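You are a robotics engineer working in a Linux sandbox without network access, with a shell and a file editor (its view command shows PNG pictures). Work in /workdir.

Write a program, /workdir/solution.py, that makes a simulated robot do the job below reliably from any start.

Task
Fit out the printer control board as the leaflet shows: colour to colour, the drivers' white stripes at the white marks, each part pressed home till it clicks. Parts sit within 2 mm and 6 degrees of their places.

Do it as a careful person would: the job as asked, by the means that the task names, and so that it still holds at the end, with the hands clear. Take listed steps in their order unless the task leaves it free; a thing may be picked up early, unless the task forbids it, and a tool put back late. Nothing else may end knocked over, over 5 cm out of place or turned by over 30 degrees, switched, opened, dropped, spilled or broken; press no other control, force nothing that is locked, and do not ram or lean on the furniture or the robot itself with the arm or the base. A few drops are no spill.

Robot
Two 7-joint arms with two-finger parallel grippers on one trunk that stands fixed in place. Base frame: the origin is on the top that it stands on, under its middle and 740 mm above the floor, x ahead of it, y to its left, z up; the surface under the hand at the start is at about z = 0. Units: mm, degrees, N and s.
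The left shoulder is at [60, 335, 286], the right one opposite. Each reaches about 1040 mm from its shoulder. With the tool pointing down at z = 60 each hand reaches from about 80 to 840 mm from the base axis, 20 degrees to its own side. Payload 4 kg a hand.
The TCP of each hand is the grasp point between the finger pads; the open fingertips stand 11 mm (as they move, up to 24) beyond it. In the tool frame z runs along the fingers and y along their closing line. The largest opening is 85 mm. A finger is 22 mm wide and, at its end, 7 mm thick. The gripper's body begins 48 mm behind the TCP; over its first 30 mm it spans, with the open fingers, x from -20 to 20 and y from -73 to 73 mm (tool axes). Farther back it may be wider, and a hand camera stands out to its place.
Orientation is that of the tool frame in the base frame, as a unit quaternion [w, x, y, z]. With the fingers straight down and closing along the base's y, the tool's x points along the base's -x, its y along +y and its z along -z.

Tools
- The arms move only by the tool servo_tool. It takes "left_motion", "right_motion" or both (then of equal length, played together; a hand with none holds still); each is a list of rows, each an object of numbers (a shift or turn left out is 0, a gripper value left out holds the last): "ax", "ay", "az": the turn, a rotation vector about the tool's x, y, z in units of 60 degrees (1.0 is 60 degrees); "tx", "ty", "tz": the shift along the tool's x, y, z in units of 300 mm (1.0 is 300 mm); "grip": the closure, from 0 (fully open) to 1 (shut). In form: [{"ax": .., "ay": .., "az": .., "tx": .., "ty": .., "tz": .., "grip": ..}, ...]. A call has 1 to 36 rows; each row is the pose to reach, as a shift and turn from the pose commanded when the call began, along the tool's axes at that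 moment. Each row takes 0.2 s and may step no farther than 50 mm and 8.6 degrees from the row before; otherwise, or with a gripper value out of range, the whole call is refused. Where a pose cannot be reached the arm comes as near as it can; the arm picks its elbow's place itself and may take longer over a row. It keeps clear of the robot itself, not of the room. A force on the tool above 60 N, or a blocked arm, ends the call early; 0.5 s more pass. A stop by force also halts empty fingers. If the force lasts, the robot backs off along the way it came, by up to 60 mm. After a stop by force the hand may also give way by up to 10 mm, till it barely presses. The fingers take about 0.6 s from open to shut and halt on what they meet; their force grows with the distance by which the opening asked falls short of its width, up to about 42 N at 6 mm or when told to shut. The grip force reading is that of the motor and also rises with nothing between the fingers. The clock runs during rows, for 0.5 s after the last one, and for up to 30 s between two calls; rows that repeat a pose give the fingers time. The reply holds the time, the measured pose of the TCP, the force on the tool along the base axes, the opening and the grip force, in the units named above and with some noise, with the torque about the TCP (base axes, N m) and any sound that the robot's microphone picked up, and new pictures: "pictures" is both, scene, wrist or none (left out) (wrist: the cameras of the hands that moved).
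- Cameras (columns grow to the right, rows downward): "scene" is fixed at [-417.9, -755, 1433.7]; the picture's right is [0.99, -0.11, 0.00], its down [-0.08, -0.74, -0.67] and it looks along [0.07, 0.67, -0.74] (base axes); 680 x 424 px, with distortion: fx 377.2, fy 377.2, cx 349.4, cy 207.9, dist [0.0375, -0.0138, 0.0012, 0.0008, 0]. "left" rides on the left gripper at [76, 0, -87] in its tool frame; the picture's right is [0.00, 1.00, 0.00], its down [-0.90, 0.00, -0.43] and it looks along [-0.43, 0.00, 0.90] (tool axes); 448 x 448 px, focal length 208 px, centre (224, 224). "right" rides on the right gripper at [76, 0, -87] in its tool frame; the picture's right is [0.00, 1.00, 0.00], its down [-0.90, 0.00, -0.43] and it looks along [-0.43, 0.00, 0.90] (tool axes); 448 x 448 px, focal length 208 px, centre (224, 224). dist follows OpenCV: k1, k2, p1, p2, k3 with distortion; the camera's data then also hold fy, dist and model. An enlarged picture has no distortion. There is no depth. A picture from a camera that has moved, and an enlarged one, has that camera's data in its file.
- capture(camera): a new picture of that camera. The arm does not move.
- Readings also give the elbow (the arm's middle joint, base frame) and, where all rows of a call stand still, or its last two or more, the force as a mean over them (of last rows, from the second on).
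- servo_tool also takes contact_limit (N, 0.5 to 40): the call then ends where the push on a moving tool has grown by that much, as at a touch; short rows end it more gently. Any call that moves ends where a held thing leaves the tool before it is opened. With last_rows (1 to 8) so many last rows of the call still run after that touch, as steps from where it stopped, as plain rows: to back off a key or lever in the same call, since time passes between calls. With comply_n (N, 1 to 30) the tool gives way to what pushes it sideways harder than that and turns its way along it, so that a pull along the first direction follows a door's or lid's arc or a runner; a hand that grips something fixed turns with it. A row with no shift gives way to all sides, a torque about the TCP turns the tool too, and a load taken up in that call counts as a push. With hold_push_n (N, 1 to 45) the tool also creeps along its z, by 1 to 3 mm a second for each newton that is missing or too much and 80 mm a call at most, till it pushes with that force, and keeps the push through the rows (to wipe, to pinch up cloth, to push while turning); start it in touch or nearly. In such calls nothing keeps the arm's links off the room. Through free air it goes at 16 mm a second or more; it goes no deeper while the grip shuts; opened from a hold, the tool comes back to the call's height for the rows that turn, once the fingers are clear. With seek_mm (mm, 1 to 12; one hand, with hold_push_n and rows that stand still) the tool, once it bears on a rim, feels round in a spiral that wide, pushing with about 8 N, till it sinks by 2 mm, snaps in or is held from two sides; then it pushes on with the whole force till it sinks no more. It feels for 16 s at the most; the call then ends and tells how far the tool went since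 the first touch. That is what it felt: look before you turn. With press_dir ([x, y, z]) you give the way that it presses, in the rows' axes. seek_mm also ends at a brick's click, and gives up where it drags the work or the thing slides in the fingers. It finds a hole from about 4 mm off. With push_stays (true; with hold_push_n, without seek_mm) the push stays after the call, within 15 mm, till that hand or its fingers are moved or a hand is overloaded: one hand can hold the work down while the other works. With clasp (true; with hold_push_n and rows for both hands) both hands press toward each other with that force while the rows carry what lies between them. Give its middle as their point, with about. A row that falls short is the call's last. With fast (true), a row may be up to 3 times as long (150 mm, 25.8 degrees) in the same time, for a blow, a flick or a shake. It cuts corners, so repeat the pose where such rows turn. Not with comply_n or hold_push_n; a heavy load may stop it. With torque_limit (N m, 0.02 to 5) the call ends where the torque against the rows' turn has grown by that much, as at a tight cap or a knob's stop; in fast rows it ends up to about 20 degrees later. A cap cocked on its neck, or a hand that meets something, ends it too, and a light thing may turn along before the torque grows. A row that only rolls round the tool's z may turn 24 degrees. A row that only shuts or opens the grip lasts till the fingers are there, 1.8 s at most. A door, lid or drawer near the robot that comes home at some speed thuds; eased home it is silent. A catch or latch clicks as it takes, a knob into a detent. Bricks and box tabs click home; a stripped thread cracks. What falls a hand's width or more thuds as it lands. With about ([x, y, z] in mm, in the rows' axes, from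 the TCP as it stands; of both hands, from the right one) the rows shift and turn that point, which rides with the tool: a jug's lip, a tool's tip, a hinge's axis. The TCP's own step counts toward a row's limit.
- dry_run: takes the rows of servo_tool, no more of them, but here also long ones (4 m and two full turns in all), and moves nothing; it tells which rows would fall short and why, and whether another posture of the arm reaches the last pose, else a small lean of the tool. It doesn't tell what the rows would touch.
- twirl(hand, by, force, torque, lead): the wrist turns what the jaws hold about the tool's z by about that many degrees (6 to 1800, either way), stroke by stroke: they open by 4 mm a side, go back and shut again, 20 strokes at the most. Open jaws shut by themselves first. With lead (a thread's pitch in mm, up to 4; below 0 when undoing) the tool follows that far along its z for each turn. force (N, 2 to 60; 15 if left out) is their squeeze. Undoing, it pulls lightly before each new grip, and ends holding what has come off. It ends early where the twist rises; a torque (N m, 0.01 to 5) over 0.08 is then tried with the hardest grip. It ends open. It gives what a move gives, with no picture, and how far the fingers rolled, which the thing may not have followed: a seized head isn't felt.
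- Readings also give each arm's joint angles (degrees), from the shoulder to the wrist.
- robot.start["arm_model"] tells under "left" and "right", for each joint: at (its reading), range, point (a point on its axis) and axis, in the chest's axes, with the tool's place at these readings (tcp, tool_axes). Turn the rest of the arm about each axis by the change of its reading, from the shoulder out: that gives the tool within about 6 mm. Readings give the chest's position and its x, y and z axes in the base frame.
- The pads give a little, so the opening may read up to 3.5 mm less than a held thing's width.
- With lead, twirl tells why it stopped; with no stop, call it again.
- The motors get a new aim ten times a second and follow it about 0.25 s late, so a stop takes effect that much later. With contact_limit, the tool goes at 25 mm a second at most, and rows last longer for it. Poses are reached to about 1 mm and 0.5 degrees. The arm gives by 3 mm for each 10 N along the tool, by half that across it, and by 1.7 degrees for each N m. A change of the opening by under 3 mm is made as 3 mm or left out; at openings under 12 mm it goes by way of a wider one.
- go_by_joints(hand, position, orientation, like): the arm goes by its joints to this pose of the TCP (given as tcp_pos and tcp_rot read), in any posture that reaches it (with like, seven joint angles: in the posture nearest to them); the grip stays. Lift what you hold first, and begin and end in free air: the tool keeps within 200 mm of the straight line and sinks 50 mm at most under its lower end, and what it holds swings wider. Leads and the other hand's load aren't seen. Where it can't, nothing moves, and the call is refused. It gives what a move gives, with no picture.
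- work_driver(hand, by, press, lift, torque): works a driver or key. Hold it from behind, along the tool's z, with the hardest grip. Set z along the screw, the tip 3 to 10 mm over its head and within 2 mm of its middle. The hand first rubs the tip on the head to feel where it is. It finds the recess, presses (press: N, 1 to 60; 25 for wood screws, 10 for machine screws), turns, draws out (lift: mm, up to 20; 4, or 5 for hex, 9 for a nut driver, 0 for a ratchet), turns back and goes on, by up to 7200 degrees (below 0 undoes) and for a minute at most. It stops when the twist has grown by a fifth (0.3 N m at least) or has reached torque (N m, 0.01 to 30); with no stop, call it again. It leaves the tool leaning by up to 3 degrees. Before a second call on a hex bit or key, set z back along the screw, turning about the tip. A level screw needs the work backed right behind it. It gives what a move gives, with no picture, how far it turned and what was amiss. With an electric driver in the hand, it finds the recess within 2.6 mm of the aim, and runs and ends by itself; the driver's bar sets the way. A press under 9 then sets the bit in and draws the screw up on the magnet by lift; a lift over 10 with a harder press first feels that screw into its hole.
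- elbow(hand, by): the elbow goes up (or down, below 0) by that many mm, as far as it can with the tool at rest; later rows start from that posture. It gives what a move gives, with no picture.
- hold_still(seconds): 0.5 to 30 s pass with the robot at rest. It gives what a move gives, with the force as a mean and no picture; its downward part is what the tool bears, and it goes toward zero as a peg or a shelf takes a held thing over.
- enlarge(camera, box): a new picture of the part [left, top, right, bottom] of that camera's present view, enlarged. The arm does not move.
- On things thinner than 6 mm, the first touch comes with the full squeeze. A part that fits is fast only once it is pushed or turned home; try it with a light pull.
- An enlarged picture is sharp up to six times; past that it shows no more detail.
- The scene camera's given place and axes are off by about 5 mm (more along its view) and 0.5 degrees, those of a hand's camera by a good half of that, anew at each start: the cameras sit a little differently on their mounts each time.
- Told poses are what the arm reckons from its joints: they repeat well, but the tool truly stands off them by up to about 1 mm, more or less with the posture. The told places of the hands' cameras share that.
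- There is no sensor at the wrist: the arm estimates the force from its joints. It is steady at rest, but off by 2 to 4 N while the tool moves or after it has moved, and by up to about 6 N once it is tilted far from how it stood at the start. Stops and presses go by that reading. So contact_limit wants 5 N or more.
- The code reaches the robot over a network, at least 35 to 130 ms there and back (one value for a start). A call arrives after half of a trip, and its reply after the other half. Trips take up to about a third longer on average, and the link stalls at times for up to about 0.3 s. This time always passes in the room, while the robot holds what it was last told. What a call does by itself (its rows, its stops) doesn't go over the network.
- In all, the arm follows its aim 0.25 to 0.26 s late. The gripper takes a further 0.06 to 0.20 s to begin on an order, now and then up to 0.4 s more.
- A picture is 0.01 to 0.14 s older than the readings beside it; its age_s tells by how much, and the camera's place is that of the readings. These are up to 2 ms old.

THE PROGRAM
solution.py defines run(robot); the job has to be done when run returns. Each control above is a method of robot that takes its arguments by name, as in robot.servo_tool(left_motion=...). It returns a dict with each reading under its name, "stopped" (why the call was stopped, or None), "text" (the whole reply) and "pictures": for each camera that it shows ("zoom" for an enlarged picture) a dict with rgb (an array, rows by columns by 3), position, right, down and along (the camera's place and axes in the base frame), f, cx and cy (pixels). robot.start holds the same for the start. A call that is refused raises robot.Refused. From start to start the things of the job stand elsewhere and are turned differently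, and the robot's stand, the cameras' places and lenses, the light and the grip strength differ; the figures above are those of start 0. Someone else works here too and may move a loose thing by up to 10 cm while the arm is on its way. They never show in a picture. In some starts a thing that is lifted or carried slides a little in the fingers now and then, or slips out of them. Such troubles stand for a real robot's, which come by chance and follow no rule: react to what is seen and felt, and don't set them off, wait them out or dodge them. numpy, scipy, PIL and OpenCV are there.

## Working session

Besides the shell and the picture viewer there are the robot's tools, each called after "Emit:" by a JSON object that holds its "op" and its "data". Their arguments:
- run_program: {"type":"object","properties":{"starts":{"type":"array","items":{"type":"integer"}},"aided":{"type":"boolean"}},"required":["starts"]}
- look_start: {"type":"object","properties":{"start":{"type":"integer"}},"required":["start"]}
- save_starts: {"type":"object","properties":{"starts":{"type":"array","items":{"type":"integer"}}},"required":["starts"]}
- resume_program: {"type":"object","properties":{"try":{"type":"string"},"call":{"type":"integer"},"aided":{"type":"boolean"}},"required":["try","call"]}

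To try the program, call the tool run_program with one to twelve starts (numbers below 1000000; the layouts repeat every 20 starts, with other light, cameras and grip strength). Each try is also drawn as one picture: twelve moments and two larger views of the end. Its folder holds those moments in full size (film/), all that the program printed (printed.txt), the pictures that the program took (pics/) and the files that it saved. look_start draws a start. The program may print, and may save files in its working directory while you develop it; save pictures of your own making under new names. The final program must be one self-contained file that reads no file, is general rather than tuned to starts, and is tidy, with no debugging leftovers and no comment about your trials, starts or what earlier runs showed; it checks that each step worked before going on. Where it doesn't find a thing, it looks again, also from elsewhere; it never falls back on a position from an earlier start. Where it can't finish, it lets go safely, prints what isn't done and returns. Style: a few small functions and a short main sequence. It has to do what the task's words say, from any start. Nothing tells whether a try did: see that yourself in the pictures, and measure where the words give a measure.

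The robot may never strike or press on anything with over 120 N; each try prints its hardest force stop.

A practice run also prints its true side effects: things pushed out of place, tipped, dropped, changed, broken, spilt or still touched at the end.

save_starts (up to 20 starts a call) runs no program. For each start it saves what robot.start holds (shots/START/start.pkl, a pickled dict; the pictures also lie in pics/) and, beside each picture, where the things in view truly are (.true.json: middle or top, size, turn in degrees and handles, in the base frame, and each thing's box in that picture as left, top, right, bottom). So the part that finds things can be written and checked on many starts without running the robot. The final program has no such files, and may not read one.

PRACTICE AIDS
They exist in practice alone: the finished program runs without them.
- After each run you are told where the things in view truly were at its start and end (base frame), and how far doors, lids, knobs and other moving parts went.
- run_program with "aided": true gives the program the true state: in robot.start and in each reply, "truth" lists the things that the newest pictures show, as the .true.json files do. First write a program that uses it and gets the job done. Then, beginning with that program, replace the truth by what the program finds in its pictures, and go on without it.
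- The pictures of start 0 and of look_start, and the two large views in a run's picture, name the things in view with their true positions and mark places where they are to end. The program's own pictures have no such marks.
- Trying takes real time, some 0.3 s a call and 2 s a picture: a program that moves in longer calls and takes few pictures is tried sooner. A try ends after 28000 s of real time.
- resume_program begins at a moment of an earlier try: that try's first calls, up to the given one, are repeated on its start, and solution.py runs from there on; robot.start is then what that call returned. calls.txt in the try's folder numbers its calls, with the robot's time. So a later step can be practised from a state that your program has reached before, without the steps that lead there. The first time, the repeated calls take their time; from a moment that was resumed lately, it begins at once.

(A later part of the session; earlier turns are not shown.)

```bash
cd /workdir && cat src/e_arm.py src/f_grasp.py
```

```text
# ---------------------------------------------------------------- arms

DOWN = pose(turn=(0, 180, 0))
MOUNT = pose((76.35, 0, -87), (0, -25.5, 0)) @ pose(turn=(0, 0, 90))
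TABLE_CLEAR = 68


class Setback(Exception):
    """A step did not work; the caller looks again and retries."""


def tool_pose(at, yaw, lean=(0, 0, 0)):
    """The tool pointing down, leaned (about y: above 0 lifts the camera), then turned about the vertical."""
    return pose(at, (0, 0, yaw)) @ pose(turn=lean) @ DOWN


def yaw_and_lean(T):
    x, y, z, w = Rotation.from_matrix((T @ DOWN)[:3, :3]).as_quat()
    yaw = wrap(np.degrees(2 * np.arctan2(z, w)))
    return yaw, turn_of(pose(turn=(0, 0, -yaw)) @ T @ DOWN)


def tip_length(width):
    """How far the fingertips stand beyond the TCP."""
    return np.interp(width, [0, 12, 17, 25, 34, 51, 68, 85], [24.1, 24.5, 24.4, 24, 23.2, 20.8, 16.8, 11])


def hand_boxes(width):
    """The hand as boxes in the tool frame; the first four are the fingers."""
    t, w = tip_length(width), width / 2
    boxes = []
    for s in (-1, 1):
        boxes += [[(-11, s * w, t - 38), (11, s * (w + 7), t)], [(-8, s * (w + 7), t - 44), (8, s * (w + 14), t - 6)]]
    for s in (-1, 1):
        boxes += [[(-16, s * w, t - 58), (16, s * (w + 28), t - 39)], [(-19, s * w / 2, t - 76), (19, s * (w + 42), t - 58)]]
    boxes += [[(-20, -73, -110), (20, 73, -48)], [(-55, -40, -150), (40, 40, -86)], [(40, -16, -130), (102, 16, -83)],
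              [(40, -46, -185), (85, 46, -135)], [(-48, -48, -360), (48, 48, -150)]]
    return np.sort(np.array(boxes, float), axis=1)


def clearance(boxes, T, bodies, shifts=np.zeros((1, 3))):
    """For each shift of the boxes at pose T, their least gap (below 0: overlap) to the bodies, up to 10 mm."""
    least = np.full(len(shifts), 10.0)
    mid, half = boxes.mean(1), (boxes[:, 1] - boxes[:, 0]) / 2
    for others, B in bodies:
        rel = inv(B) @ T
        A = rel[:3, :3].T
        crossed = (A[:, None, [1, 2, 0]] * np.eye(3)[:, [2, 0, 1]] - A[:, None, [2, 0, 1]] * np.eye(3)[:, [1, 2, 0]]).reshape(9, 3)
        axes = unit(np.vstack([np.eye(3), A, crossed[np.linalg.norm(crossed, axis=1) > 0.05]])).T
        apart = (apply(rel, mid) @ axes)[:, None] - others.mean(1) @ axes
        span = (half @ np.abs(A @ axes))[:, None] + (others[:, 1] - others[:, 0]) / 2 @ np.abs(axes)
        moves = shifts @ B[:3, :3] @ axes
        near = (np.abs(apart) - span - np.abs(moves).max(0)).max(2) < 10
        if near.any():
            least = np.minimum(least, (np.abs(apart[near] + moves[:, None]) - span[near]).max(2).min(1))
    return least


def between(stations, step, turn):
    """Poses along stations given as (x, y, z, yaw, lean vector), at most step and turn apart."""
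    poses = []
    for a, b in zip(stations, stations[1:]):
        d = b - a
        count = int(np.ceil(max(np.linalg.norm(d[:3]) / step, np.linalg.norm(d[3:]) / turn, 1e-6)))
        poses += [tool_pose(s[:3], s[3], s[4:]) for s in a + d * np.arange(1, count + 1)[:, None] / count]
    return poses


def station(T):
    yaw, lean = yaw_and_lean(T)
    return np.r_[T[:3, 3], yaw, lean]


class Arm:
    """One arm with its hand and camera."""

    def __init__(self, robot, side):
        self.robot, self.side = robot, side
        start = robot.start
        points = np.array(start["arm_model"][side]["point"]) + start["chest position"]
        self.shoulder = points[1]
        self.upper, self.fore = np.linalg.norm(points[3] - points[1]), np.linalg.norm(points[5] - points[3])
        self.hand = np.linalg.norm(np.array(start["arm_model"][side]["tcp"]) + start["chest position"] - points[5])
        self.mirror = 1 if start["arm_model"][side]["axis"][0][2] > 0 else -1
        self.columns = [(self.shoulder[:2], 190), (self.shoulder[:2] * [1, -1], 190), (np.array(start["chest position"][:2]), 130)]
        self.sag = 0.0  # how far the fingertips truly stand below their told height
        self.grasp = self.held = None  # what the hand holds, and its pose in the tool's frame
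        self.working_on, self.parked = None, False
        self.read(start)
        self.aim = self.home = self.tool
        self.mount = MOUNT
        self.lens = start["pictures"][side]
        self.white = table_white(self.lens["rgb"])

    def read(self, reply):
        w, x, y, z = reply[self.side + "_tcp_rot"]
        self.tool = pose(reply[self.side + "_tcp_pos"], Rotation.from_quat([x, y, z, w]).as_rotvec(degrees=True))
        self.tool[2, 3] -= self.sag
        self.width = reply[self.side + "_grip_width"]
        self.force = np.array(reply[self.side + "_wrist_force"])
        self.joints = np.array(reply[self.side + "_joint angles"])
        self.elbow = np.array(reply[self.side + "_elbow"])
        self.reply = reply
        for sound in re.findall(r"snap|\bpop", str(reply.get("heard", ""))):
            if self.working_on:
                self.working_on.clicked = sound == "snap"

    def rows(self, poses):
        rows, last = [], np.zeros(3)
        for T in poses:
            step = inv(self.aim) @ T
            turn = turn_of(step)
            turn = min((turn, turn - 360 * unit(turn)), key=lambda option: np.linalg.norm(option - last))
            rows.append(dict(zip(("tx", "ty", "tz", "ax", "ay", "az"), map(float, np.r_[step[:3, 3] / 300, turn / 60]))))
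            last = turn
        return rows

    def send(self, poses, opening=None, **options):
        rows = self.rows(poses)
        if opening is not None:
            rows = [dict(row, grip=float(np.clip(1 - opening / 85, 0, 1))) for row in rows]
        self.read(self.robot.servo_tool(**{self.side + "_motion": rows}, **options))
        self.aim = self.tool if self.reply["stopped"] else poses[-1]

    def play(self, poses, opening=None, **options):
        """Run the tool through these poses in free air; True if nothing stopped it."""
        for i in range(0, len(poses), 20):
            length = gap(self.aim, poses[i:i + 20][-1])[0]
            self.send(poses[i:i + 20], opening, **options)
            distance, angle = gap(self.aim, self.tool)
            error = np.r_[(self.tool - self.aim)[:3, 3], turn_of(self.tool @ inv(self.aim))]
            self.aim = nudged(self.aim, error if distance > 1 or angle > 1 else error / 4, self.aim[:3, 3])
            if self.reply["stopped"] or distance > 3 + 0.012 * length or angle > 2:
                return False
        return True

    def move(self, T, step=40.0, settle=0, **options):
        """Go straight to a pose near by."""
        a, b = station(self.aim), station(T)
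        b[3] = a[3] + wrap(b[3] - a[3])
        return self.play(between([a, b], step, 8) + [T] * settle, **options)

    def grip(self, opening):
        self.send([self.aim], opening)

    def boxes(self):
        """The hand and what it holds."""
        if not self.grasp:
            return hand_boxes(self.width)
        points = apply(self.held, corners(self.grasp.part.shape.boxes))
        return np.concatenate([hand_boxes(self.grasp.width), [[points.min(0), points.max(0)]]])

    def highest_elbow(self, T):
        wrist = apply(T, (0, 0, -self.hand))
        d, ahead = np.linalg.norm(wrist - self.shoulder), unit(wrist - self.shoulder)
        along = (d * d + self.upper ** 2 - self.fore ** 2) / (2 * d)
        return self.shoulder + along * ahead + np.sqrt(max(self.upper ** 2 - along ** 2, 0)) * unit(UP - ahead[2] * ahead)

    def strain(self, T):
        """0 where the arm reaches this pose with ease, 1 and more where it cannot."""
        wrist = apply(T, (0, 0, -self.hand))
        d = np.linalg.norm(wrist - self.shoulder)
        bend = np.degrees(np.arccos(np.clip(unit(wrist - self.highest_elbow(T)) @ T[:3, 2], -1, 1)))
        hand = apply(T, [(0, 0, 0), (0, 0, -150), (0, 0, -300), (60, 0, -110)])[:, :2]
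        crowding = max(room - np.linalg.norm(hand - column, axis=1).min() for column, room in self.columns)
        return max(0, (300 - d) / 45, (d - 660) / 55, (bend - 90) / 22, crowding / 60)

    def winding(self, T):
        """The tool's yaw from the arm's own heading; the last joint allows about 0 to 360 degrees of it."""
        x, y, _ = apply(T, (0, 0, -self.hand)) - self.shoulder
        return (yaw_and_lean(T)[0] - np.degrees(np.arctan2(y, x))) % 360

    def shortfall(self, poses):
        """Why the arm could not run through these poses, or None."""
        return self.robot.dry_run(**{self.side + "_motion": self.rows(poses[:36])}).get(self.side + " hand would fall short")

    def reaches(self, T):
        why = self.shortfall([T])
        return not why or "another posture of the arm reaches" in why

    def over(self, T, extra=0):
        """The pose T, raised till the hand and its load are higher than all on the trays and the board."""
        return shifted(T, max(0, TABLE_CLEAR + extra - apply(T, corners(self.boxes()))[:, 2].min()) * UP)

    def routes(self, T, bodies):
        """Ways to T that rise over the things on the table, cross and come down."""
        a, b = station(self.aim), station(T)
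        short = wrap(b[3] - a[3])
        wound = self.mirror * self.joints[6] - wrap(self.winding(self.aim) + short - self.winding(T))
        turns = sorted((short, short - np.sign(short) * 360), key=lambda turn: max(abs(wound + turn), 172))
        for extra, upright, turn in itertools.product((0, 70, 150), (False, True), turns):
            b[3] = a[3] + turn
            a2, b2 = a.copy(), b.copy()
            a2[2], b2[2] = self.over(self.aim, extra)[2, 3], self.over(T, extra)[2, 3]
            a3, b3 = (s * [1, 1, 1, 1, 0, 0, 0] for s in (a2, b2))
            cross = [a2, a3, b3, b2] if upright else [a2, b2]
            if all(clearance(self.boxes(), P, bodies)[0] > 8 for P in between(cross, 40, 15)):
                yield [a] + cross + [b.copy()]

    def travel(self, T, bodies, opening=None):
        """Go to T without touching the bodies, from a posture with the elbow well up."""
        if self.parked or self.elbow[2] < self.highest_elbow(self.tool)[2] - 110:
            self.change_posture(T)
        for fresh in (False, True):
            for stations in itertools.islice(self.routes(T, bodies), 8):
                if not self.shortfall(between(stations, 150, 35)):
                    if self.play(between(stations, 42, 8) + [T], opening=opening) and (gap(T, self.tool)[0] < 1 or self.move(T)):
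                        return
                    raise Setback(f"the {self.side} arm was stopped on its way")
            if not fresh:
                self.change_posture(T)
        raise Setback(f"the {self.side} arm finds no way")

    def heading(self, T):
        x, y, _ = T[:3, 3] - self.shoulder
        return np.degrees(np.arctan2(y, x))

    def swing(self, heading, distance, height, winding):
        """High over the table, go by the joints into the plain elbow-up posture; True if that worked."""
        self.move(shifted(self.aim, (0, 0, max(0, 230 - self.aim[2, 3]))))
        goal = tool_pose(apply(pose((*self.shoulder[:2], 0), (0, 0, heading)), (distance, 0, height)), heading + winding)
        like = [self.mirror * heading, 20, 0, 95, 0, 65, self.mirror * np.clip(winding - 180, -170, 170)]
        x, y, z, w = Rotation.from_matrix(goal[:3, :3]).as_quat().tolist()
        try:
            self.read(self.robot.go_by_joints(hand=self.side, position=goal[:3, 3].tolist(), orientation=[w, x, y, z],
                                              like=np.array(like).tolist()))
        except self.robot.Refused:
            return False
        self.aim, self.parked = self.tool, False
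        return not self.reply["stopped"]

    def change_posture(self, T):
        self.swing(self.heading(T), np.clip(np.linalg.norm((T[:3, 3] - self.shoulder)[:2]), 330, 480), 260, self.winding(T))

    def park(self, bodies):
        """Wait high up near the own shoulder, a little outward of where the hand stood at the start."""
        heading = self.heading(self.home) + 40 * np.sign(self.shoulder[1])
        at = apply(pose((*self.shoulder[:2], 0), (0, 0, heading)), (250, 0, 450))
        if np.linalg.norm(at - self.tool[:3, 3]) > 20 and not self.swing(heading, 250, 450, 180):
            self.travel(tool_pose(at, heading + 180), bodies)
        self.parked = True

    def viewpoint(self, target, distance, yaw, lean=0, above=10):
        """The tool pose that shows the target from that distance, so many degrees above the picture's middle."""
        T = tool_pose((0, 0, 0), yaw, (0, lean, 0))
        a = np.radians(above)
        return shifted(T, target - apply(T @ self.mount, distance * np.array([0, -np.sin(a), np.cos(a)])))

    def view(self, picture):
        """A view from the present pose; the picture's axes tell the tool's turn more finely than the readings."""
        axes = Rotation.from_matrix(np.array([picture[k] for k in ("right", "down", "along")]).T).as_matrix()
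        self.tool = self.tool.copy()
        self.tool[:3, :3] = axes @ MOUNT[:3, :3].T
        return View(picture, self.tool @ self.mount, self.white, [(self.boxes()[:9], self.tool)])

    def wide(self):
        return self.view(self.robot.capture(camera=self.side)["pictures"][self.side])

    def zoom(self, target, radius):
        """An enlarged picture of a ball around the target."""
        x, y, z = apply(inv(self.tool @ self.mount), target)
        size = np.array(np.shape(self.lens["rgb"])[1::-1])
        half = np.clip(self.lens["f"] * radius * np.linalg.norm([x, y, z]) / z ** 2, size[0] / 12, size.min() / 2.05)
        u, v = np.clip(self.lens["f"] * np.array([x, y]) / z + [self.lens["cx"], self.lens["cy"]], half, size - half)
        box = [float(b) for b in (u - half, v - half, u + half, v + half)]
        return self.view(self.robot.enlarge(camera=self.side, box=box)["pictures"]["zoom"])



# ---------------------------------------------------------------- choosing a grasp

class Grasp:
    """How an arm holds a part (G: the tool in the part's frame) from a start pose to a goal pose."""

    def __init__(self, arm, part, R, axis, start, goal):
        self.arm, self.part, self.G, self.axis, self.start, self.goal = arm, part, R, axis, start, goal
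        self.width = np.ptp(part.body[:, axis])
        self.opening, self.touch = self.width + 10, False
        tools = [T @ shifted(R, part.body.mean(0)) @ pose((0, 0, -20)) for T in (start, goal)]
        self.cost = sum(awkwardness(arm, T) for T in tools) + 0.3 * camera_slant(tools[1]) ** 2
        self.cost += 0.4 * (axis != part.axes[0]) + 0.2 * arm.parked
        self.cost += sum(other.arm is arm and gap(other.start @ other.G, start @ R)[1] < 25 for other in part.failed_grasps)

    def settle(self, bodies, spare):
        """Choose where the pads lie on the part, so that they hold much of it and touch nothing else.

        At the goal, the fingers may have to let go up to spare mm early."""
        low, high = self.part.body
        face = np.stack(np.meshgrid(*(np.linspace(a, b, 1 if i == self.axis else 25)[None if i == self.axis else 1::2]
                                      for i, (a, b) in enumerate(zip(low, high)))), -1).reshape(-1, 3)
        face[:, self.axis] = 0
        x, _, z = ((face - self.part.body.mean(0)) @ self.G[:3, :3]).T
        pad_end, area = tip_length(self.width) - 1.5, np.prod(np.delete(high - low, self.axis))
        u, v = np.mgrid[-14:14.1:1, pad_end - z.min() - 15:pad_end - z.min():0.4].reshape(2, -1)
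        held = area * (np.clip(11 - np.abs(x + u[:, None]), 0, 1) * np.clip(pad_end + 0.3 - z - v[:, None], 0, 1)).mean(1)
        spots = self.part.body.mean(0) - np.c_[u, 0 * u, v] @ self.G[:3, :3].T

        def gaps(T, margin):
            return clearance(hand_sweep(self.width, self.width + 2 * margin), T @ self.G, bodies, spots @ T[:3, :3].T)

        options = []
        at_goal, near_goal = gaps(self.goal, 2.5), gaps(shifted(self.goal, spare * UP), 2.5)
        for margin, price in ((5, 0), (2, 0.15)):
            at_start = gaps(self.start, margin)
            worth = np.sqrt(np.minimum(held / min(area, 120), 1)) - 0.012 * np.abs(u) - price + 0.15 * (at_goal > 0.4)
            worth += 0.04 * (np.minimum(at_start, 2.5) + np.minimum(near_goal, 2.5))
            worth[(at_start < 0.2) | (near_goal < 0.2) | (held < min(8, area / 3))] = -np.inf
            k = np.argmax(worth)
            options.append((worth[k], k, margin, at_start[k]))
        worth, k, margin, room = max(options)
        self.G, self.opening, self.touch = shifted(self.G, spots[k]), self.width + 2 * margin, room < 1
        self.cost += 3 * (1.35 - worth)
        self.held = held[k]


def hand_sweep(width, opening):
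    """The room that the hand takes between two openings, with a margin round all but the fingers."""
    a, b = hand_boxes(width), hand_boxes(opening)
    boxes = np.stack([np.minimum(a[:, 0], b[:, 0]), np.maximum(a[:, 1], b[:, 1])], 1)
    boxes[4:] += [[-3], [3]]
    return boxes


def camera_slant(T):
    """How far from straight down (in radians) the hand's camera looks at the fingertips."""
    return np.arccos(np.clip(-unit(T[:3, :3] @ ((0, 0, 22) - MOUNT[:3, 3]))[2], -1, 1))


def awkwardness(arm, T):
    lean, strain = np.degrees(np.arccos(np.clip(-T[2, 2], -1, 1))), arm.strain(T)
    if lean > 63 or strain > 1:
        return np.inf
    return (lean / 50) ** 2 + 1.5 * strain + 0.5 * max(0, abs(arm.winding(T) - 180) - 140) / 40


def grasp_options(arms, part, start, goals):
    """All ways to face the part with a hand that suit both its start and a goal, the easiest first."""
    options = []
    for axis, angle, flip in itertools.product(part.axes, range(0, 360, 5), (0, 180)):
        R = pose(turn=np.eye(3)[axis] * angle) @ tool_pose((0, 0, 0), flip + 90 * (axis == 0))
        for goal in goals:
            if max((start @ R)[2, 2], (goal @ R)[2, 2]) < -0.45:
                options += [Grasp(arm, part, R, axis, start, goal) for arm in arms]
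    return sorted((g for g in options if g.cost < np.inf), key=lambda g: g.cost)


def best_grasp(options, bodies, spare, limit=np.inf):
    """The cheapest grasp that costs less than the limit, or None."""
    best = None
    for grasp in options:
        if grasp.cost >= limit:
            break
        grasp.settle(bodies, spare)
        if grasp.cost < limit:
            best, limit = grasp, grasp.cost
    return best
```

```bash
cd /workdir && cat src/g_bench.py src/h_work.py; cat build.sh
```

```text
# ---------------------------------------------------------------- what stands on the bench

TABLE = (np.array([[(-1500, -1500, -40), (1500, 1500, 0.0)]]), np.eye(4))


class Bench:
    """The arms and all that is known of the things around them."""

    def __init__(self, robot):
        self.arms = [Arm(robot, "left"), Arm(robot, "right")]
        self.parts = leaflet_parts()
        self.board = None
        self.trays, self.scenery, self.looked = [], [], []

    def part_pose(self, part):
        for arm in self.arms:
            if arm.grasp and arm.grasp.part is part:
                return arm.tool @ arm.held
        return self.board @ part.seat if part.inserted else part.T

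    def missing(self):
        return [part for part in self.parts if self.part_pose(part) is None]

    def seats(self, part):
        return [self.board @ part.seat @ turn for turn in part.turns]

    def bodies(self, without=None):
        things = [(part.shape.boxes, self.part_pose(part)) for part in self.parts if part is not without]
        things += [(BOARD.boxes, self.board)] + [(shape.boxes, T) for shape, T in self.trays]
        return [TABLE] + self.scenery + [(boxes, T) for boxes, T in things if T is not None]

    def make_room(self, arm):
        self.arms[arm is self.arms[0]].park(self.bodies())

    def go(self, arm, T, opening=None):
        self.make_room(arm)
        arm.travel(T, self.bodies(arm.grasp and arm.grasp.part), None if arm.grasp else opening)

    def go_look(self, arm, target, distance, leans, unlike=(), above=10):
        """Take the camera to look at a target, from a side unlike that of the given tool poses."""
        def merit(T):
            return min([gap(T, other)[1] for other in unlike] + [110]) / 25 - awkwardness(arm, T) - gap(T, arm.tool)[1] / 300

        self.make_room(arm)
        poses = [arm.viewpoint(target, distance, yaw, lean, above) for yaw in range(0, 360, 15) for lean in leans]
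        poses = (T for T in sorted(poses, key=merit, reverse=True)
                 if merit(T) > -np.inf and clearance(hand_boxes(85), T, self.bodies())[0] > 9)
        for T in itertools.islice(poses, 12):
            if arm.reaches(T):
                return self.go(arm, T, 85)
        raise Setback(f"the {arm.side} arm finds no place to look from")

    def nearer_arm(self, point):
        return min(self.arms, key=lambda arm: abs(np.linalg.norm((point - arm.shoulder)[:2]) - 380))

    def blocked(self, view, without=None):
        """The view, knowing what stands in the way of a part (or, with none, of the board)."""
        skipped = [TABLE[0]] + [BOARD.boxes] * (without is None)
        bodies = [body for body in self.bodies(without) if not any(body[0] is boxes for boxes in skipped)]
        view.blockers = view.blockers[:1] + bodies
        return view

    def mask(self, view, part):
        """Two layers: the part's colour, and the pixels that count since no other known thing explains them."""
        known = view.paint(BOARD, self.board, colour=part.colour)
        for other in self.parts:
            T = self.part_pose(other)
            if other is not part and T is not None and view.pixel_size(T[:3, 3]) * view.f > other.radius:
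                known |= view.paint(other.shape, T, colour="any")
        counts = view.clear * (1 - cv2.dilate(known, np.ones((5, 5))))
        return np.dstack([view.mask(part.colour) * counts, counts]).astype(np.float32)

    def likeness(self, part, T, view):
        return likeness(part, T, [view], [self.mask(view, part)])


def level(T, z=0):
    """The pose set upright at the height z."""
    return pose((*T[:2, 3], z), (0, 0, yaw_and_lean(T @ DOWN)[0]))


def look_for_board(bench, arm, places, rough=False):
    """Find the board afresh: from where the hand is, else from high over these places."""
    for place in [None] + places:
        if place is not None:
            bench.go_look(arm, place, 400, (0, -15), [arm.tool])
        score, B = spot_board(arm.wide())
        if score > 0.25:
            bench.board = B
            if rough or sight_board(bench, arm, 20, np.arange(-6, 6.1, 1.5), (0,))[1] > 0.45:
                return
    raise Setback("the control board is not to be seen")


def sight_board(bench, arm, span, turns, depths):
    """Measure the whole board in one picture; gives its pose in the camera's frame and how well it matched."""
    view = bench.blocked(arm.zoom(apply(bench.board, (0, 0, PCB)), 100))
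    B = search(BOARD, bench.board, view, span, turns, depths=depths)
    B = fit(BOARD, B, [view], (5, 5, 5, 2, 2, 2), reaches=(4, 3, 2, 2, 2))
    match = edge_match(BOARD, B, [view])
    if match > 0.45:
        bench.board = level(B)
    return inv(view.T) @ B, match


def track_board(bench, view, span):
    """Correct the board's pose by what this view shows of it; True if it matches."""
    B = fit(BOARD, search(BOARD, bench.board, bench.blocked(view), span), [view], (2, 2, 0.7, 0.05, 0.05, 0.5), level(bench.board))
    found = edge_match(BOARD, B, [view]) > 0.3
    if found:
        bench.board = B
    return found


def hand_eye(sightings, board):
    """The camera's mount and the board's pose that agree best with the board as seen from several tool poses."""
    marks = np.array([(x, y, 20) for x in (-50, 50) for y in (-50, 50)])

    def solution(x):
        return MOUNT @ pose(x[:3], x[3:6]), board @ pose(x[6:9], x[9:])

    def misses(x):
        mount, B = solution(x)
        seen = [apply(tool @ mount @ T, marks) - apply(B, marks) for tool, T in sightings]
        return np.r_[np.ravel(seen) / 0.5, x[:3] / [3, 3, 8], x[3:6] / 0.4, x[8] / 0.1, x[9:11] / 0.1]

    mount, board = solution(least_squares(misses, np.zeros(12), loss="soft_l1").x)
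    return mount, level(board)


def calibrate(bench, arm):
    """Find how the camera sits on the hand and how high the fingertips truly are; gives wide views taken on the way."""
    sightings, views, misses = [], [], 0
    while len(sightings) < 5:
        centre, distance = apply(bench.board, (0, 0, PCB)), (320, 320, 210, 210, 170)[len(sightings)]
        bench.go_look(arm, centre, distance, (-15, 0, 15), bench.looked[-3:])
        bench.looked.append(arm.tool)
        span, turns = (8, (0,)) if sightings else (20, np.arange(-6, 6.1, 1.5))
        seen, match = sight_board(bench, arm, span, turns, np.arange(-18, 19, 4.5))
        if match > 0.45:
            sightings.append((arm.tool, seen))
            views += [(arm.tool, arm.wide())] if distance > 200 else []
        elif misses < 6:
            look_for_board(bench, arm, [centre], rough=True)
            sightings, misses = [], misses + 1
        else:
            raise Setback("the control board cannot be measured")
    arm.mount, bench.board = hand_eye(sightings, bench.board)
    sag = feel_rim(bench, arm)
    arm.sag, arm.aim, arm.tool = arm.sag + sag, shifted(arm.aim, -sag * UP), shifted(arm.tool, -sag * UP)
    arm.mount, bench.board = hand_eye([(shifted(tool, -sag * UP), T) for tool, T in sightings], bench.board)
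    for tool, view in views:
        view.T = shifted(tool, -sag * UP) @ arm.mount
    return [view for _, view in views]


def feel_rim(bench, arm):
    """Touch the rim of the middle sockets with the shut fingers: how much higher than reckoned is it met?"""
    def touch():
        return min((bench.board @ tool_pose((0, 28, RIM + tip_length(0)), yaw) for yaw in (0, 180)), key=lambda T: awkwardness(arm, T))

    bench.go(arm, shifted(touch(), 45 * UP), 0)
    board, there = bench.board, track_board(bench, arm.zoom(apply(bench.board, (0, 0, PCB)), 70), 3)
    bench.board = board
    if not there:
        raise Setback("the control board has moved")
    arm.move(shifted(touch(), 4 * UP), step=5, contact_limit=8)
    felt = not arm.move(shifted(touch(), -6 * UP), step=1, contact_limit=6)
    sag = (arm.tool - touch())[2, 3]
    arm.move(shifted(touch(), 45 * UP))
    return sag if felt and abs(sag) < 2.5 else 0.0


def survey(bench):
    """Find the board, calibrate both hands on it, and find the leaflet and the trays."""
    first = [arm.view(arm.lens) for arm in bench.arms]
    score, bench.board = max((spot_board(view) for view in first), key=lambda found: found[0])
    if score < 0.3:
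        between_hands = sum(arm.home[:3, 3] for arm in bench.arms) * [0.4, 0.4, 0]
        bench.board = None
        look_for_board(bench, bench.nearer_arm(between_hands), [between_hands + (0, y, 0) for y in (0, 0, 150, -150)], rough=True)
    views = [view for arm in bench.arms for view in persist(bench, 4, calibrate, arm)]
    for arm, view in zip(bench.arms, first):
        view.T = view.T @ inv(MOUNT) @ arm.mount
    for _ in range(4):
        leaflet, bench.trays = spot_leaflet(first + views), spot_trays(first + views, bench.board[:3, 3])
        if leaflet and len(bench.trays) == 2:
            break
        arm = bench.nearer_arm(bench.board[:3, 3])
        bench.go_look(arm, bench.board[:3, 3], 450, (-15, 0, 15), [arm.tool])
        views.append(arm.wide())
    bench.scenery = [leaflet] if leaflet else []
    for _, T in bench.trays:
        persist(bench, 3, look_around, apply(T, (0, 0, 12)))


def look_around(bench, centre, reach=190):
    """Look at a place from two sides, closely at all unexplained colour, and name the parts that lie there."""
    arm, stations = bench.nearer_arm(centre), []
    for _ in range(2):
        bench.go_look(arm, centre, 270, (-20,), bench.looked[-2:], above=16)
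        bench.looked.append(arm.tool)
        wide = arm.wide()
        forget_moved(bench, wide, centre, reach)
        stations.append([wide] + close_ups(bench, arm, wide, centre, reach))
        wide.blockers = wide.blockers[:1]
    for turns, enough in ((resting_turns, 0.6), (any_turns, 0.5)):
        identify(bench, stations, centre, reach, turns, enough)


def forget_moved(bench, view, centre, reach):
    for part in bench.parts:
        if part.T is not None and np.linalg.norm(part.centre() - centre) < reach and bench.blocked(view, part).shows(
                apply(part.T, part.body)).all():
            if Glimpse(view, bench.mask(view, part), part.centre(), part.radius).overlap(part.shape, part.T)[8:13, 8:13].max() < 0.2:
                part.lose(part.centre())


def close_ups(bench, arm, wide, centre, reach):
    zooms = []
    wide.blockers = wide.blockers[:1] + bench.scenery
    for part in {part.colour: part for part in bench.missing()}.values():
        radius = max(24, 1.3 * part.radius)
        blurred = cv2.GaussianBlur(bench.mask(wide, part)[..., 0], (0, 0), radius / 6 / wide.pixel_size(centre))
        points = wide.on_plane(cv2.connectedComponentsWithStats((blurred > 0.13).astype(np.uint8))[3][1:], 14)
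        for point in points[wide.shows(points) & (np.linalg.norm(points - centre, axis=1) < reach)][:8]:
            if not any(frames(zoom, point, radius) and zoom.pixel_size(point) < radius / 70 for zoom in zooms):
                zooms.append(arm.zoom(point, radius))
    return zooms


def frames(view, point, radius):
    return view.inside(view.project(point), radius / view.pixel_size(point))


def identify(bench, stations, centre, reach, turns, enough):
    """Try each missing part at each spot of its colour; the best matches win."""
    found = []
    for part in bench.missing():
        masks = {view: bench.mask(view, part) for views in stations for view in views}
        for spot in colour_spots([[(v, masks[v][..., 0].copy()) for v in views] for views in stations], centre, reach, part.radius):
            views = [min(views, key=lambda v: v.pixel_size(spot) + 10 * (not frames(v, spot, part.radius))) for views in stations]
            found.append((*recognise(part, spot, views, [masks[view] for view in views], turns(part)), part, views))
    for score, T, part, views in sorted(found, key=lambda f: -f[0]):
        if score > enough and part.T is None and all(
                np.linalg.norm(apply(T, part.middle) - other.centre()) > 9 for other in bench.parts if other.T is not None):
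            part.T = laid_down(bench, part, T, views)


def laid_down(bench, part, T, views):
    """The pose set square on its face and on the level that carries it, where it is near to that."""
    centre, face = apply(T, part.middle), np.round(T[2, :3])
    if np.abs(face).sum() != 1 or face @ T[2, :3] < np.cos(np.radians(6)):
        return T
    T = nudged(T, np.r_[0, 0, 0, np.degrees(np.cross(T[:3, :3] @ face, UP))], centre)
    holders = [apply(B, box.mean(0)) for shape, B in bench.trays if shape is TRAYS[1] for box in shape.boxes[1:]]
    in_holder = any(np.linalg.norm((holder - centre)[:2]) < 3 for holder in holders)
    drop = np.array([HOLDER - part.travel] if in_holder else [0, 8, PCB]) - apply(T, corners(part.shape.boxes))[:, 2].min()
    if np.abs(drop).min() > 2.5:
        return T
    return fit(part.shape, shifted(T, min(drop, key=abs) * UP), views, (2, 2, 0.02, 0.02, 0.02, 3))


def find_part(bench, part):
    """Look where the part was last, then at the trays and the board, then round about."""
    places = [] if part.last_seen is None else [part.last_seen]
    places += [apply(T, (0, 0, 12)) for T in [T for _, T in bench.trays] + [bench.board]]
    around = [places[0] + (x, y, 0) for x, y in ((0, 200), (0, -200), (-100, 0))]
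    for place in places[:1] + places + around:
        try:
            look_around(bench, place)
        except Setback:
            continue
        if part.T is not None:
            return
    raise Setback(f"the {part.name} is not to be seen")


def persist(bench, tries, step, *arguments):
    """Run a step, again after each setback."""
    for left in reversed(range(tries)):
        try:
            return step(bench, *arguments)
        except Setback:
            if not left:
                raise
#!/bin/sh
cd /workdir && cat src/[a-z]_*.py "$@" > solution.py && python3 -m py_compile solution.py && rm -rf __pycache__
```

```bash
cd /workdir && for f in dev/load.py dev/ed.py dev/dbg.py dev/exp1.py dev/exp4.py dev/t_look.py dev/t_marg.py dev/t_find.py dev/mm.py dev/pm.py dev/tr.py; do echo "### $f"; cat $f; done; ls runs runs/015_start20
```

```text
### dev/load.py
import glob as _g
for _f in sorted(_g.glob('/workdir/src/[a-z]_*.py')): exec(compile(open(_f).read(),_f,'exec'))
import pickle,json,time,sys,glob
np.set_printoptions(precision=2,suppress=True,linewidth=170)
class Rb: pass
def fake(s):
    r=Rb(); r.start=pickle.load(open(f'/workdir/shots/{s}/start.pkl','rb')); return r
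def truth(s): return {t['name']:t for c in ('left','right','scene') for t in json.load(open(f'/workdir/shots/{s}/pics/000_{c}.true.json'))['things']}
def overlay(v,*things,scale=2):
    im=cv2.resize(np.ascontiguousarray(v.rgb[:,:,::-1]),None,fx=scale,fy=scale,interpolation=cv2.INTER_CUBIC)
    for (s,T),c in zip(things,[(255,0,255),(0,255,255),(255,255,0)]*9):
        for u in v.outline(s,T)[1]: cv2.circle(im,tuple(np.round(((u+.5)*scale-.5)*16).astype(int)),16,c,-1,cv2.LINE_AA,4)
    return im
def old(name,X=np.eye(4)):
    p=json.load(open(name+'.json')); p['rgb']=cv2.imread(name+'.png')[:,:,::-1]
    t=np.array(p['tool']); t[:3,:3]=Rotation.from_matrix(np.array([p[k] for k in('right','down','along')]).T).as_matrix()@MOUNT[:3,:3].T
    v=View(p,t@MOUNT@X,np.ones(3),[(hand_boxes(p['width'])[:9],t)]); v.tool=t; return v
def pk(name,white=np.ones(3)):
    d=pickle.load(open(name,'rb')); v=View(dict(rgb=d['rgb'],f=d['f'],cx=d['c'][0]+.5,cy=d['c'][1]+.5),d['T'],d.get('white',white),d['blockers']); v.things=d['things']; return v
def mkview(d):
    return View(dict(rgb=d['rgb'],f=d['f'],cx=d['c'][0]+.5,cy=d['c'][1]+.5),d['T'],d['white'],d['blockers'])
def load_state(f,s=None):
    d=pickle.load(open(f,'rb')); s=int(f.split('_start')[1].split('/')[0])%20
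    b=Bench(fake(s)); b.board=d['board']; b.trays=[(TRAYS[i],T) for i,T in d['trays']]; b.scenery=d['scenery']
    for p in b.parts: p.T=d['parts'][p.name]
    b.P={p.name:p for p in b.parts}; b.d=d
    if 'stations' in d: b.stations=[[mkview(v) for v in s] for s in d['stations']]
    return b
### dev/ed.py
def sub(p,*pairs):
    p='/workdir/src/'+p if '/' not in p else p
    s=open(p).read()
    for a,b in pairs:
        assert a in s,(p,a)
        s=s.replace(a,b)
    open(p,'w').write(s)
def cut(p,a,b,new):
    p='/workdir/src/'+p if '/' not in p else p
    s=open(p).read(); i=s.index(a); j=s.index(b,i) if b else len(s); open(p,'w').write(s[:i]+new+s[j:])
### dev/dbg.py


import json, pickle, time, builtins
np.set_printoptions(precision=2,suppress=True,linewidth=170)
_log=open('log.txt','w')
def log(*a): builtins.print(*a,file=_log,flush=True)
_n=[0]
def save(name,v,*things):
    _n[0]+=1; name=f'{_n[0]:03d}_'+name.replace(' ','_')
    pickle.dump(dict(v.__dict__,soft=None,hsv=None,things=[T for s,T in things]),open(name+'.pkl','wb'))
    im=cv2.resize(np.ascontiguousarray(v.rgb[:,:,::-1]),None,fx=2,fy=2,interpolation=cv2.INTER_CUBIC)
    for (s,T),c in zip(things,[(255,0,255),(0,255,255),(255,255,0)]*9):
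        for u in v.outline(s,T)[1]: cv2.circle(im,tuple(np.round((u*2+.5)*16).astype(int)),18,c,-1,cv2.LINE_AA,4)
    cv2.imwrite(name+'.jpg',im); return name
_play=Arm.play
def play(self,poses,opening=None,**o):
    ok=_play(self,poses,opening,**o)
    if not ok and not o: log('PLAY FAILED',self.side,station(poses[-1]),station(self.tool),self.joints,self.reply['text'][-400:].replace('\n',' | '))
    return ok
Arm.play=play
_sw=Arm.swing
def sw(self,*a):
    j=self.joints; ok=_sw(self,*a); log('  swing',self.side,np.array(a).round(),ok,j.round()); return ok
Arm.swing=sw
_rd=Arm.read; ELB={}; LAST={}
def rd(self,reply):
    _rd(self,reply); ELB.setdefault(self.side,[]).append(np.r_[self.elbow,self.joints,self.tool[:3,3]]); LAST['t']=reply['t']
    if reply.get('heard'): log('    HEARD',reply['heard'],'t',reply['t'])
Arm.read=rd
def elbows():
    for k,v in ELB.items(): log('elbow',k,np.min(v,0)[:10].round(),np.max(v,0)[:10].round())
def _sb(self,*a): Exception.__init__(self,*a); log('SETBACK',*a,'t',LAST['t'])
Setback.__init__=_sb
def state(bench): return dict(board=bench.board,trays=[(TRAYS.index(s),T) for s,T in bench.trays],scenery=bench.scenery,parts={p.name:p.T for p in bench.parts},mounts=[a.mount for a in bench.arms])
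_id=identify
def identify(bench,stations,centre,reach,turns,enough):
    miss=bench.missing(); t=time.time()
    if turns is resting_turns:
        _n[0]+=1; pickle.dump(dict(state(bench),centre=centre,stations=[[dict(v.__dict__,soft=None,hsv=None) for v in s] for s in stations]),open(f'{_n[0]:03d}_look.pkl','wb'))
    _id(bench,stations,centre,reach,turns,enough)
    log('identify',turns.__name__,centre.round(),[len(s) for s in stations],'%.0fs'%(time.time()-t))
    for p in miss:
        if p.T is not None: log('    found',p.name,p.centre().round(1),'up',p.T[2,:3],'yaw %.0f'%np.degrees(np.arctan2(p.T[1,0],p.T[0,0])))
_rec=recognise
def recognise(part,point,*a):
    r=_rec(part,point,*a)
    if r[0]>.45: log('      try',part.name,point.round(),'%.2f'%r[0])
    return r
_fr=feel_rim
def feel_rim(b,a): s=_fr(b,a); log('sag',a.side,'%.2f'%s,(inv(MOUNT)@a.mount)[:3,3]); return s
_sib=sight_board
def sight_board(b,a,*k): r=_sib(b,a,*k); log('  sight',a.side,'%.2f'%r[1],station(b.board@DOWN)[:4]); return r
### dev/exp1.py

def say(arm,tag):
    r=arm.reply; print('   ',tag,'t',r['t'],'F',arm.force,'w',arm.width,r[arm.side+'_grip_force'],'stopped',bool(r['stopped']),r.get('heard'))

def do(bench,part,arms):
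    B=bench.board; W=bench.bodies(part)
    g=best_grasp(grasp_options(arms,part,[B@part.seat@k for k in part.turns]),W,W)
    if g is None: print(part.name,'no grasp'); return
    arm=g.arm; print('==',part.name,arm.side,g.axis,inv(g.G)[:3,3],station(part.T@g.G),station(g.goal@g.G))
    turn=inv(B@part.seat)@g.goal
    if part.T[2,2]<.5:
        bench.go(arm,bench.viewpoints(arm,part.centre(),170,(0,15,25))[0],85)
        v=bench.zoom(arm,part.centre(),part.radius*1.4,part)
        T=fit(part.shape,search(part.shape,part.T,v,4,(-2,0,2)),[v],(3,3,1,.1,.1,4)); print('look',station(inv(part.T)@T@DOWN),edge_match(part.shape,T,[v])); part.T=T; save('look '+part.name,v,(part.shape,T))
    bench.go(arm,shifted(part.T@g.G,25*UP),g.opening)
    v=bench.zoom(arm,part.centre(),part.radius*1.4,part)
    T=fit(part.shape,search(part.shape,part.T,v,3,(-2,0,2)),[v],(1.5,1.5,1,.1,.1,3)); print('pre',station(inv(part.T)@T@DOWN),edge_match(part.shape,T,[v])); part.T=T; save('pre '+part.name,v,(part.shape,T))
    at=part.T@g.G
    arm.move(shifted(at,5*UP),step=10)
    ok=arm.move(shifted(at,-2*UP*g.touch),step=2,settle=1,contact_limit=6); say(arm,'down'); print('   off',(arm.tool-at)[:3,3])
    if not ok: arm.move(shifted(arm.aim,.8*UP))
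    arm.grip(0); say(arm,'grip')
    held=inv(arm.tool)@part.T; held=shifted(held,(0,-apply(held,part.body.mean(0))[1],0))
    def inhand(tag,held,radius):
        v=bench.zoom(arm,apply(arm.tool@held,part.middle),radius,part); v.blockers[0]=(hand_boxes(g.width)[:9],arm.tool)
        T=fit(part.shape,search(part.shape,arm.tool@held,v,2),[v],(2,.7,2,1,4,1.5),axes=arm.tool[:3,:3]); new=inv(arm.tool)@T
        print('  ',tag,'shift',apply(new,part.middle)-apply(held,part.middle),turn_of(new@inv(held)),'match %.2f'%edge_match(part.shape,T,[v]))
        return v,new
    v,held=inhand('closed',held,part.radius*1.4); save('closed '+part.name,v,(part.shape,arm.tool@held))
    arm.move(shifted(arm.aim,25*UP),step=10); say(arm,'lift')
    v,held=inhand('lifted',held,part.radius*1.4); save('lifted '+part.name,v,(part.shape,arm.tool@held))
    arm.load=np.array([[f(apply(held,corners(part.shape.boxes)),0) for f in (np.min,np.max)]])
    goal=lambda: bench.board@part.seat@turn
    bench.go(arm,shifted(goal(),(part.travel+4)*UP)@inv(held),carrying=part); say(arm,'hover')
    v,held=inhand('hover',held,max(32,part.radius*1.2)); v.blockers.append((part.shape.boxes,arm.tool@held))
    Bn=fit(BOARD,search(BOARD,bench.board,v,2),[v],(2,2,1,.1,.1,.5)); print('   board',(Bn@part.seat-bench.board@part.seat)[:3,3],turn_of(Bn@inv(bench.board)),edge_match(BOARD,Bn,[v])); bench.board=Bn
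    v.blockers.pop(); save('hover '+part.name,v,(part.shape,arm.tool@held),(BOARD,Bn))
    off=lambda: station(inv(goal())@arm.tool@held@DOWN)
    arm.move(shifted(goal(),(part.travel+1.5)*UP)@inv(held),settle=1); print('   over',off()); rest=arm.force
    arm.send(between([station(arm.aim),station(arm.aim)-[0,0,part.travel+1.5,0,0,0,0]],2,8),contact_limit=8); say(arm,'in'); print('   at',off())
    arm.heard=''
    for k in range(16):
        f=arm.force-rest
        if f[2]>48 or 'snap' in arm.heard: break
        arm.send([shifted(arm.aim,(0.15*f[0],0.15*f[1],-1.5))]*2); print('     push',arm.force-rest,off(),arm.heard.strip())
    arm.send([shifted(arm.tool,-.5*UP)]*2); print('     relax',arm.force-rest,off(),arm.heard.strip())
    v,held=inhand('pushed',held,32); save('pushed '+part.name,v,(part.shape,arm.tool@held),(BOARD,Bn)); print('   at',off())
    arm.grip(g.width+5); say(arm,'open'); arm.load=arm.load[:0]
    arm.move(shifted(arm.tool,30*UP),step=10); say(arm,'up'); print('   aim',(arm.tool-arm.aim)[:3,3])
    part.fitted=True
    v=bench.zoom(arm,apply(goal(),part.middle),max(32,part.radius*1.2),part); save('done '+part.name,v,(part.shape,goal()))

def run(robot):
    bench=Bench(robot); L,R=bench.arms
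    bench.board=pose((302,-173,0),(0,0,-85)); P={p.name:p for p in bench.parts}
    lie=lambda at,yaw,axis,c: pose(at,(0,0,yaw))@pose(turn=axis)@pose((0,0,-c))
    P['green driver'].T=pose((233,15,8),(0,0,-90)); P['green heatsink'].T=pose((320,62,8),(0,0,-153))
    P['red fuse'].T=lie((200,-393,10.5),2,(0,90,0),9.5); P['blue fuse'].T=pose((238,-455,10),(0,0,-90))
    P['green terminal block'].T=lie((201,-319,14.5),-35,(90,0,0),10); P['orange terminal block'].T=lie((254,-314,14.5),-107,(90,0,0),10)
    P['purple radio module'].T=pose((290,-435,10),(0,0,-90)); P['teal fan bridge'].T=pose((368,-395,8),(0,0,-90))
    bench.scenery=[(np.array([[(-210,0,-20),(210,330,0)]],float),pose((456,-132,0),(0,0,-86))@pose(turn=(54,0,0)))]
    bench.trays=[(TRAYS[0],pose((308,55,0),(0,0,-90))),(TRAYS[1],pose((308,-395,0),(0,0,-90)))]
    for a in (R,L): bench.calibrate(a)
    for a,T in ((L,tool_pose((203.9,-313.8,80),180,(0,15,0))),(L,tool_pose((235,-308,33),-17,(0,-50,0))),(L,tool_pose((300,-600,33),0)),(R,tool_pose((200,-330,33),0)),(R,tool_pose((300,-130,33),0,(0,55,0))),(R,tool_pose((300,-130,33),180,(0,55,0))),(R,tool_pose((250,0,33),0,(0,-55,0)))):
        r=robot.dry_run(**{a.side+'_motion':a.rows([T])}); print('DRY',station(T),a.strain(T),r['text'])
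    for p in bench.parts:
        if p.T is not None:
            try: do(bench,p,[L] if p.kind in('driver','heatsink') else [R])
            except Setback as e: print(e)
### dev/exp4.py

def run(robot):
    bench=Bench(robot); survey(bench); print('missing',[p.name for p in bench.missing()],len(bench.trays),len(bench.scenery)); elbows()
    pickle.dump(state(bench),open('state.pkl','wb'))
### dev/t_look.py
exec(open('dev/load.py').read())
_rec=recognise
def recognise(part,point,*a):
    r=_rec(part,point,*a)
    if r[0]>.45: print('      try',part.name,point.round(),'%.2f'%r[0])
    return r
for f in sys.argv[1:]:
    b=load_state(f); miss=b.missing(); t=time.time()
    for s in b.stations: s[0].blockers=s[0].blockers[:1]
    for turns, enough in ((resting_turns, 0.6), (any_turns, 0.5)): identify(b,b.stations,b.d['centre'],190,turns,enough); print(time.time()-t)
    for p in miss:
        if p.T is not None: print('    found',p.name,p.centre().round(1),'up',p.T[2,:3],'yaw %.0f'%np.degrees(np.arctan2(p.T[1,0],p.T[0,0])))
### dev/t_marg.py
exec(open('dev/load.py').read())
NAME={'driver':'%s stepper driver','heatsink':'%s heat sink','fuse':'%s fuse','terminal block':'%s terminal block'}
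def tname(p): return NAME[p.kind]%p.colour if p.kind in NAME else p.kind
for d in sys.argv[2:]:
    tr=json.load(open(d+'/truth.json')); print(d)
    for p in leaflet_parts():
        if not re.search(sys.argv[1],p.name): continue
        k=int(p.kind in('driver','heatsink')); c=np.array(tr[tname(p)]['centre'])
        Z=[[pk(f) for f in glob.glob(f'{d}/zoom{k}_{j}_*.pkl')] for j in range(2)]
        vs=[min(z,key=lambda v: v.pixel_size(c)+10*(not frames(v,c,p.radius))) for z in Z]
        ms=[np.dstack([v.mask(p.colour)*v.clear,v.clear]).astype(np.float32) for v in vs]; out=[]
        for rest in p.rests:
            sc,T=recognise(p,c,vs,ms,[pose(turn=(0,0,y))@rest for y in np.arange(0,360,min(12,250/p.radius))])
            if T is not None: e=edge_match(p.shape,T,vs); out.append((2*sc-e,e,edges_explained(p.shape,T,vs),T[2,:3].round(1)+0))
        out.sort(key=lambda o:-sum(o[:3]))
        print(f' {p.name:22}',' | '.join('%.2f %.2f %.2f %s'%o for o in out[:3]))
### dev/t_find.py
exec(open('dev/load.py').read())
NAME={'driver':'%s stepper driver','heatsink':'%s heat sink','fuse':'%s fuse','terminal block':'%s terminal block'}
def tname(p): return NAME[p.kind]%p.colour if p.kind in NAME else p.kind
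ims=[]
for d in sys.argv[1:]:
    views=[pk(f) for f in sorted(glob.glob(d+'/wide*.pkl'))]; tr=json.load(open(d+'/truth.json')); B=np.array(tr['B'])
    t=time.time(); trays=spot_trays(views,B[:3,3]); print(d,'trays',time.time()-t)
    for sh,T in trays: n=('driver parts board','fuse parts board')[TRAYS.index(sh)]; print('  ',n,station(T@DOWN)[:4],tr[n]['centre'],tr[n]['yaw'])
    L=spot_leaflet(views); print('  leaf',L[0].ravel(),apply(inv(L[1]),tr['control board leaflet']['centre']))
    parts=leaflet_parts(); t=time.time()
    for k,n in enumerate(('fuse parts board','driver parts board')):
        c=np.array(tr[n]['centre']); W=[pk(f'{d}/tray{k}_{j}.pkl') for j in range(2)]
        Z=[[pk(f) for f in glob.glob(f'{d}/zoom{k}_{j}_*.pkl')]+[W[j]] for j in range(2)]
        res=[]
        for p in parts:
            masks=[w.mask(p.colour)*w.clear()*(1-cv2.dilate(w.paint(BOARD,B,colour=p.colour),np.ones((5,5)))) for w in W]
            for sp in colour_spots(W,masks,c,190,p.radius):
                vs=[min(z,key=lambda v: v.pixel_size(sp)+10*(not v.inside(v.project(sp),p.radius/v.pixel_size(sp)))) for z in Z]
                sc,T=recognise(p,sp,vs,[v.mask(p.colour) for v in vs],resting_turns(p))
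                if T is not None: res.append((sc,p,T,vs))
        res.sort(key=lambda r:-r[0]); used=[]
        for sc,p,T,vs in res:
            cen=apply(T,p.middle); e=cen-tr[tname(p)]['centre']
            if p.T is None and sc>.5 and all(np.linalg.norm(cen-u)>10 for u in used):
                p.T=T; used.append(cen); print(f'   {p.name:22} {sc:.2f} em {edge_match(p.shape,T,vs):.2f}',e.round(1),'up',T[2,:3],'low %.1f'%apply(T,corners(p.shape.boxes))[:,2].min(),'yaw %.0f'%np.degrees(np.arctan2(T[1,0],T[0,0])),tr[tname(p)]['yaw'])
                if k==0:
                  for v in vs:
                    o=overlay(v,(p.shape,T),*trays); u=(v.project(cen)*2).astype(int); r=int(p.radius*1.3/v.pixel_size(cen)*2); o=cv2.getRectSubPix(o,(2*r,2*r),tuple(map(float,u))); ims.append(cv2.resize(o,(160,160),interpolation=cv2.INTER_AREA))
            elif sc>.5: print(f'        (also {p.name} {sc:.2f})',e.round(0))
    print('  missing',[p.name for p in parts if p.T is None],time.time()-t)
n=12
while len(ims)%n: ims.append(ims[0]*0)
cv2.imwrite('dev/m.png',np.vstack([np.hstack(ims[i:i+n]) for i in range(0,len(ims),n)]))
### dev/mm.py
import cv2,numpy as np,sys,glob
# usage: mm.py out cols size flip files...
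out,cols,size,flip=sys.argv[1],int(sys.argv[2]),int(sys.argv[3]),int(sys.argv[4])
ims=[]
for f in sys.argv[5:]:
    im=cv2.imread(f)
    if im is None: continue
    if flip: im=im[::-1,::-1]
    s=size/max(im.shape[:2]); im=cv2.resize(im,None,fx=s,fy=s,interpolation=cv2.INTER_CUBIC if s>1 else cv2.INTER_AREA)
    im=np.pad(im,((0,size-im.shape[0]),(0,size-im.shape[1]),(0,0))).copy()
    cv2.putText(im,f.split('/')[-1][:-4],(3,12),0,.45,(0,255,255),1); ims.append(im)
while len(ims)%cols: ims.append(np.zeros_like(ims[0]))
cv2.imwrite(out,np.vstack([np.hstack(ims[i:i+cols]) for i in range(0,len(ims),cols)]))
### dev/pm.py
import cv2,numpy as np,sys,pickle
out,cols,size=sys.argv[1],int(sys.argv[2]),int(sys.argv[3]); ims=[]
for f in sys.argv[4:]:
    im=np.ascontiguousarray(pickle.load(open(f,'rb'))['rgb'][:,:,::-1]); im=cv2.resize(im,(size,size),interpolation=cv2.INTER_AREA)
    cv2.putText(im,f.split('/')[-2][4:]+' '+f.split('/')[-1][:-4],(3,12),0,.45,(0,255,255),1); ims.append(im)
while len(ims)%cols: ims.append(np.zeros_like(ims[0]))
cv2.imwrite(out,np.vstack([np.hstack(ims[i:i+cols]) for i in range(0,len(ims),cols)]))
### dev/tr.py
import pickle,numpy as np,json
for s in range(20):
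    d=pickle.load(open(f'shots/{s}/start.pkl','rb'))
    T={}
    for c in ('left','right','scene'):
        for t in json.load(open(f'shots/{s}/pics/000_{c}.true.json'))['things']:
            T[t['name']]=t
    print('==',s)
    ab=lambda n:n.replace('stepper driver','drv').replace('heat sink','hs').replace('terminal block','tb').replace('printer control ','').replace('control board ','')
    print('; '.join(f"{ab(n)} {int(t['centre'][0])},{int(t['centre'][1])},{int(t['centre'][2])} y{t.get('yaw')} t{t.get('tilt')}" for n,t in T.items() if s>11 or not ('drv' in n or 'hs' in ab(n) or 'board' in n) or t.get('tilt')))
    if s==1: print(T['control board leaflet'])
runs:
002_start1
003_start1
004_start1
005_start1
006_start1
007_start1
008_start1
009_start1
010_start1
011_start1
012_start1
013_start0
013_start13
013_start3
014_start12
014_start13
014_start3
014_start7
015_start20
015_start21

runs/015_start20:
001_look.pkl
002_look.pkl
calls.txt
film
film.png
log.txt
pics
printed.txt
solution.py
state.pkl
```

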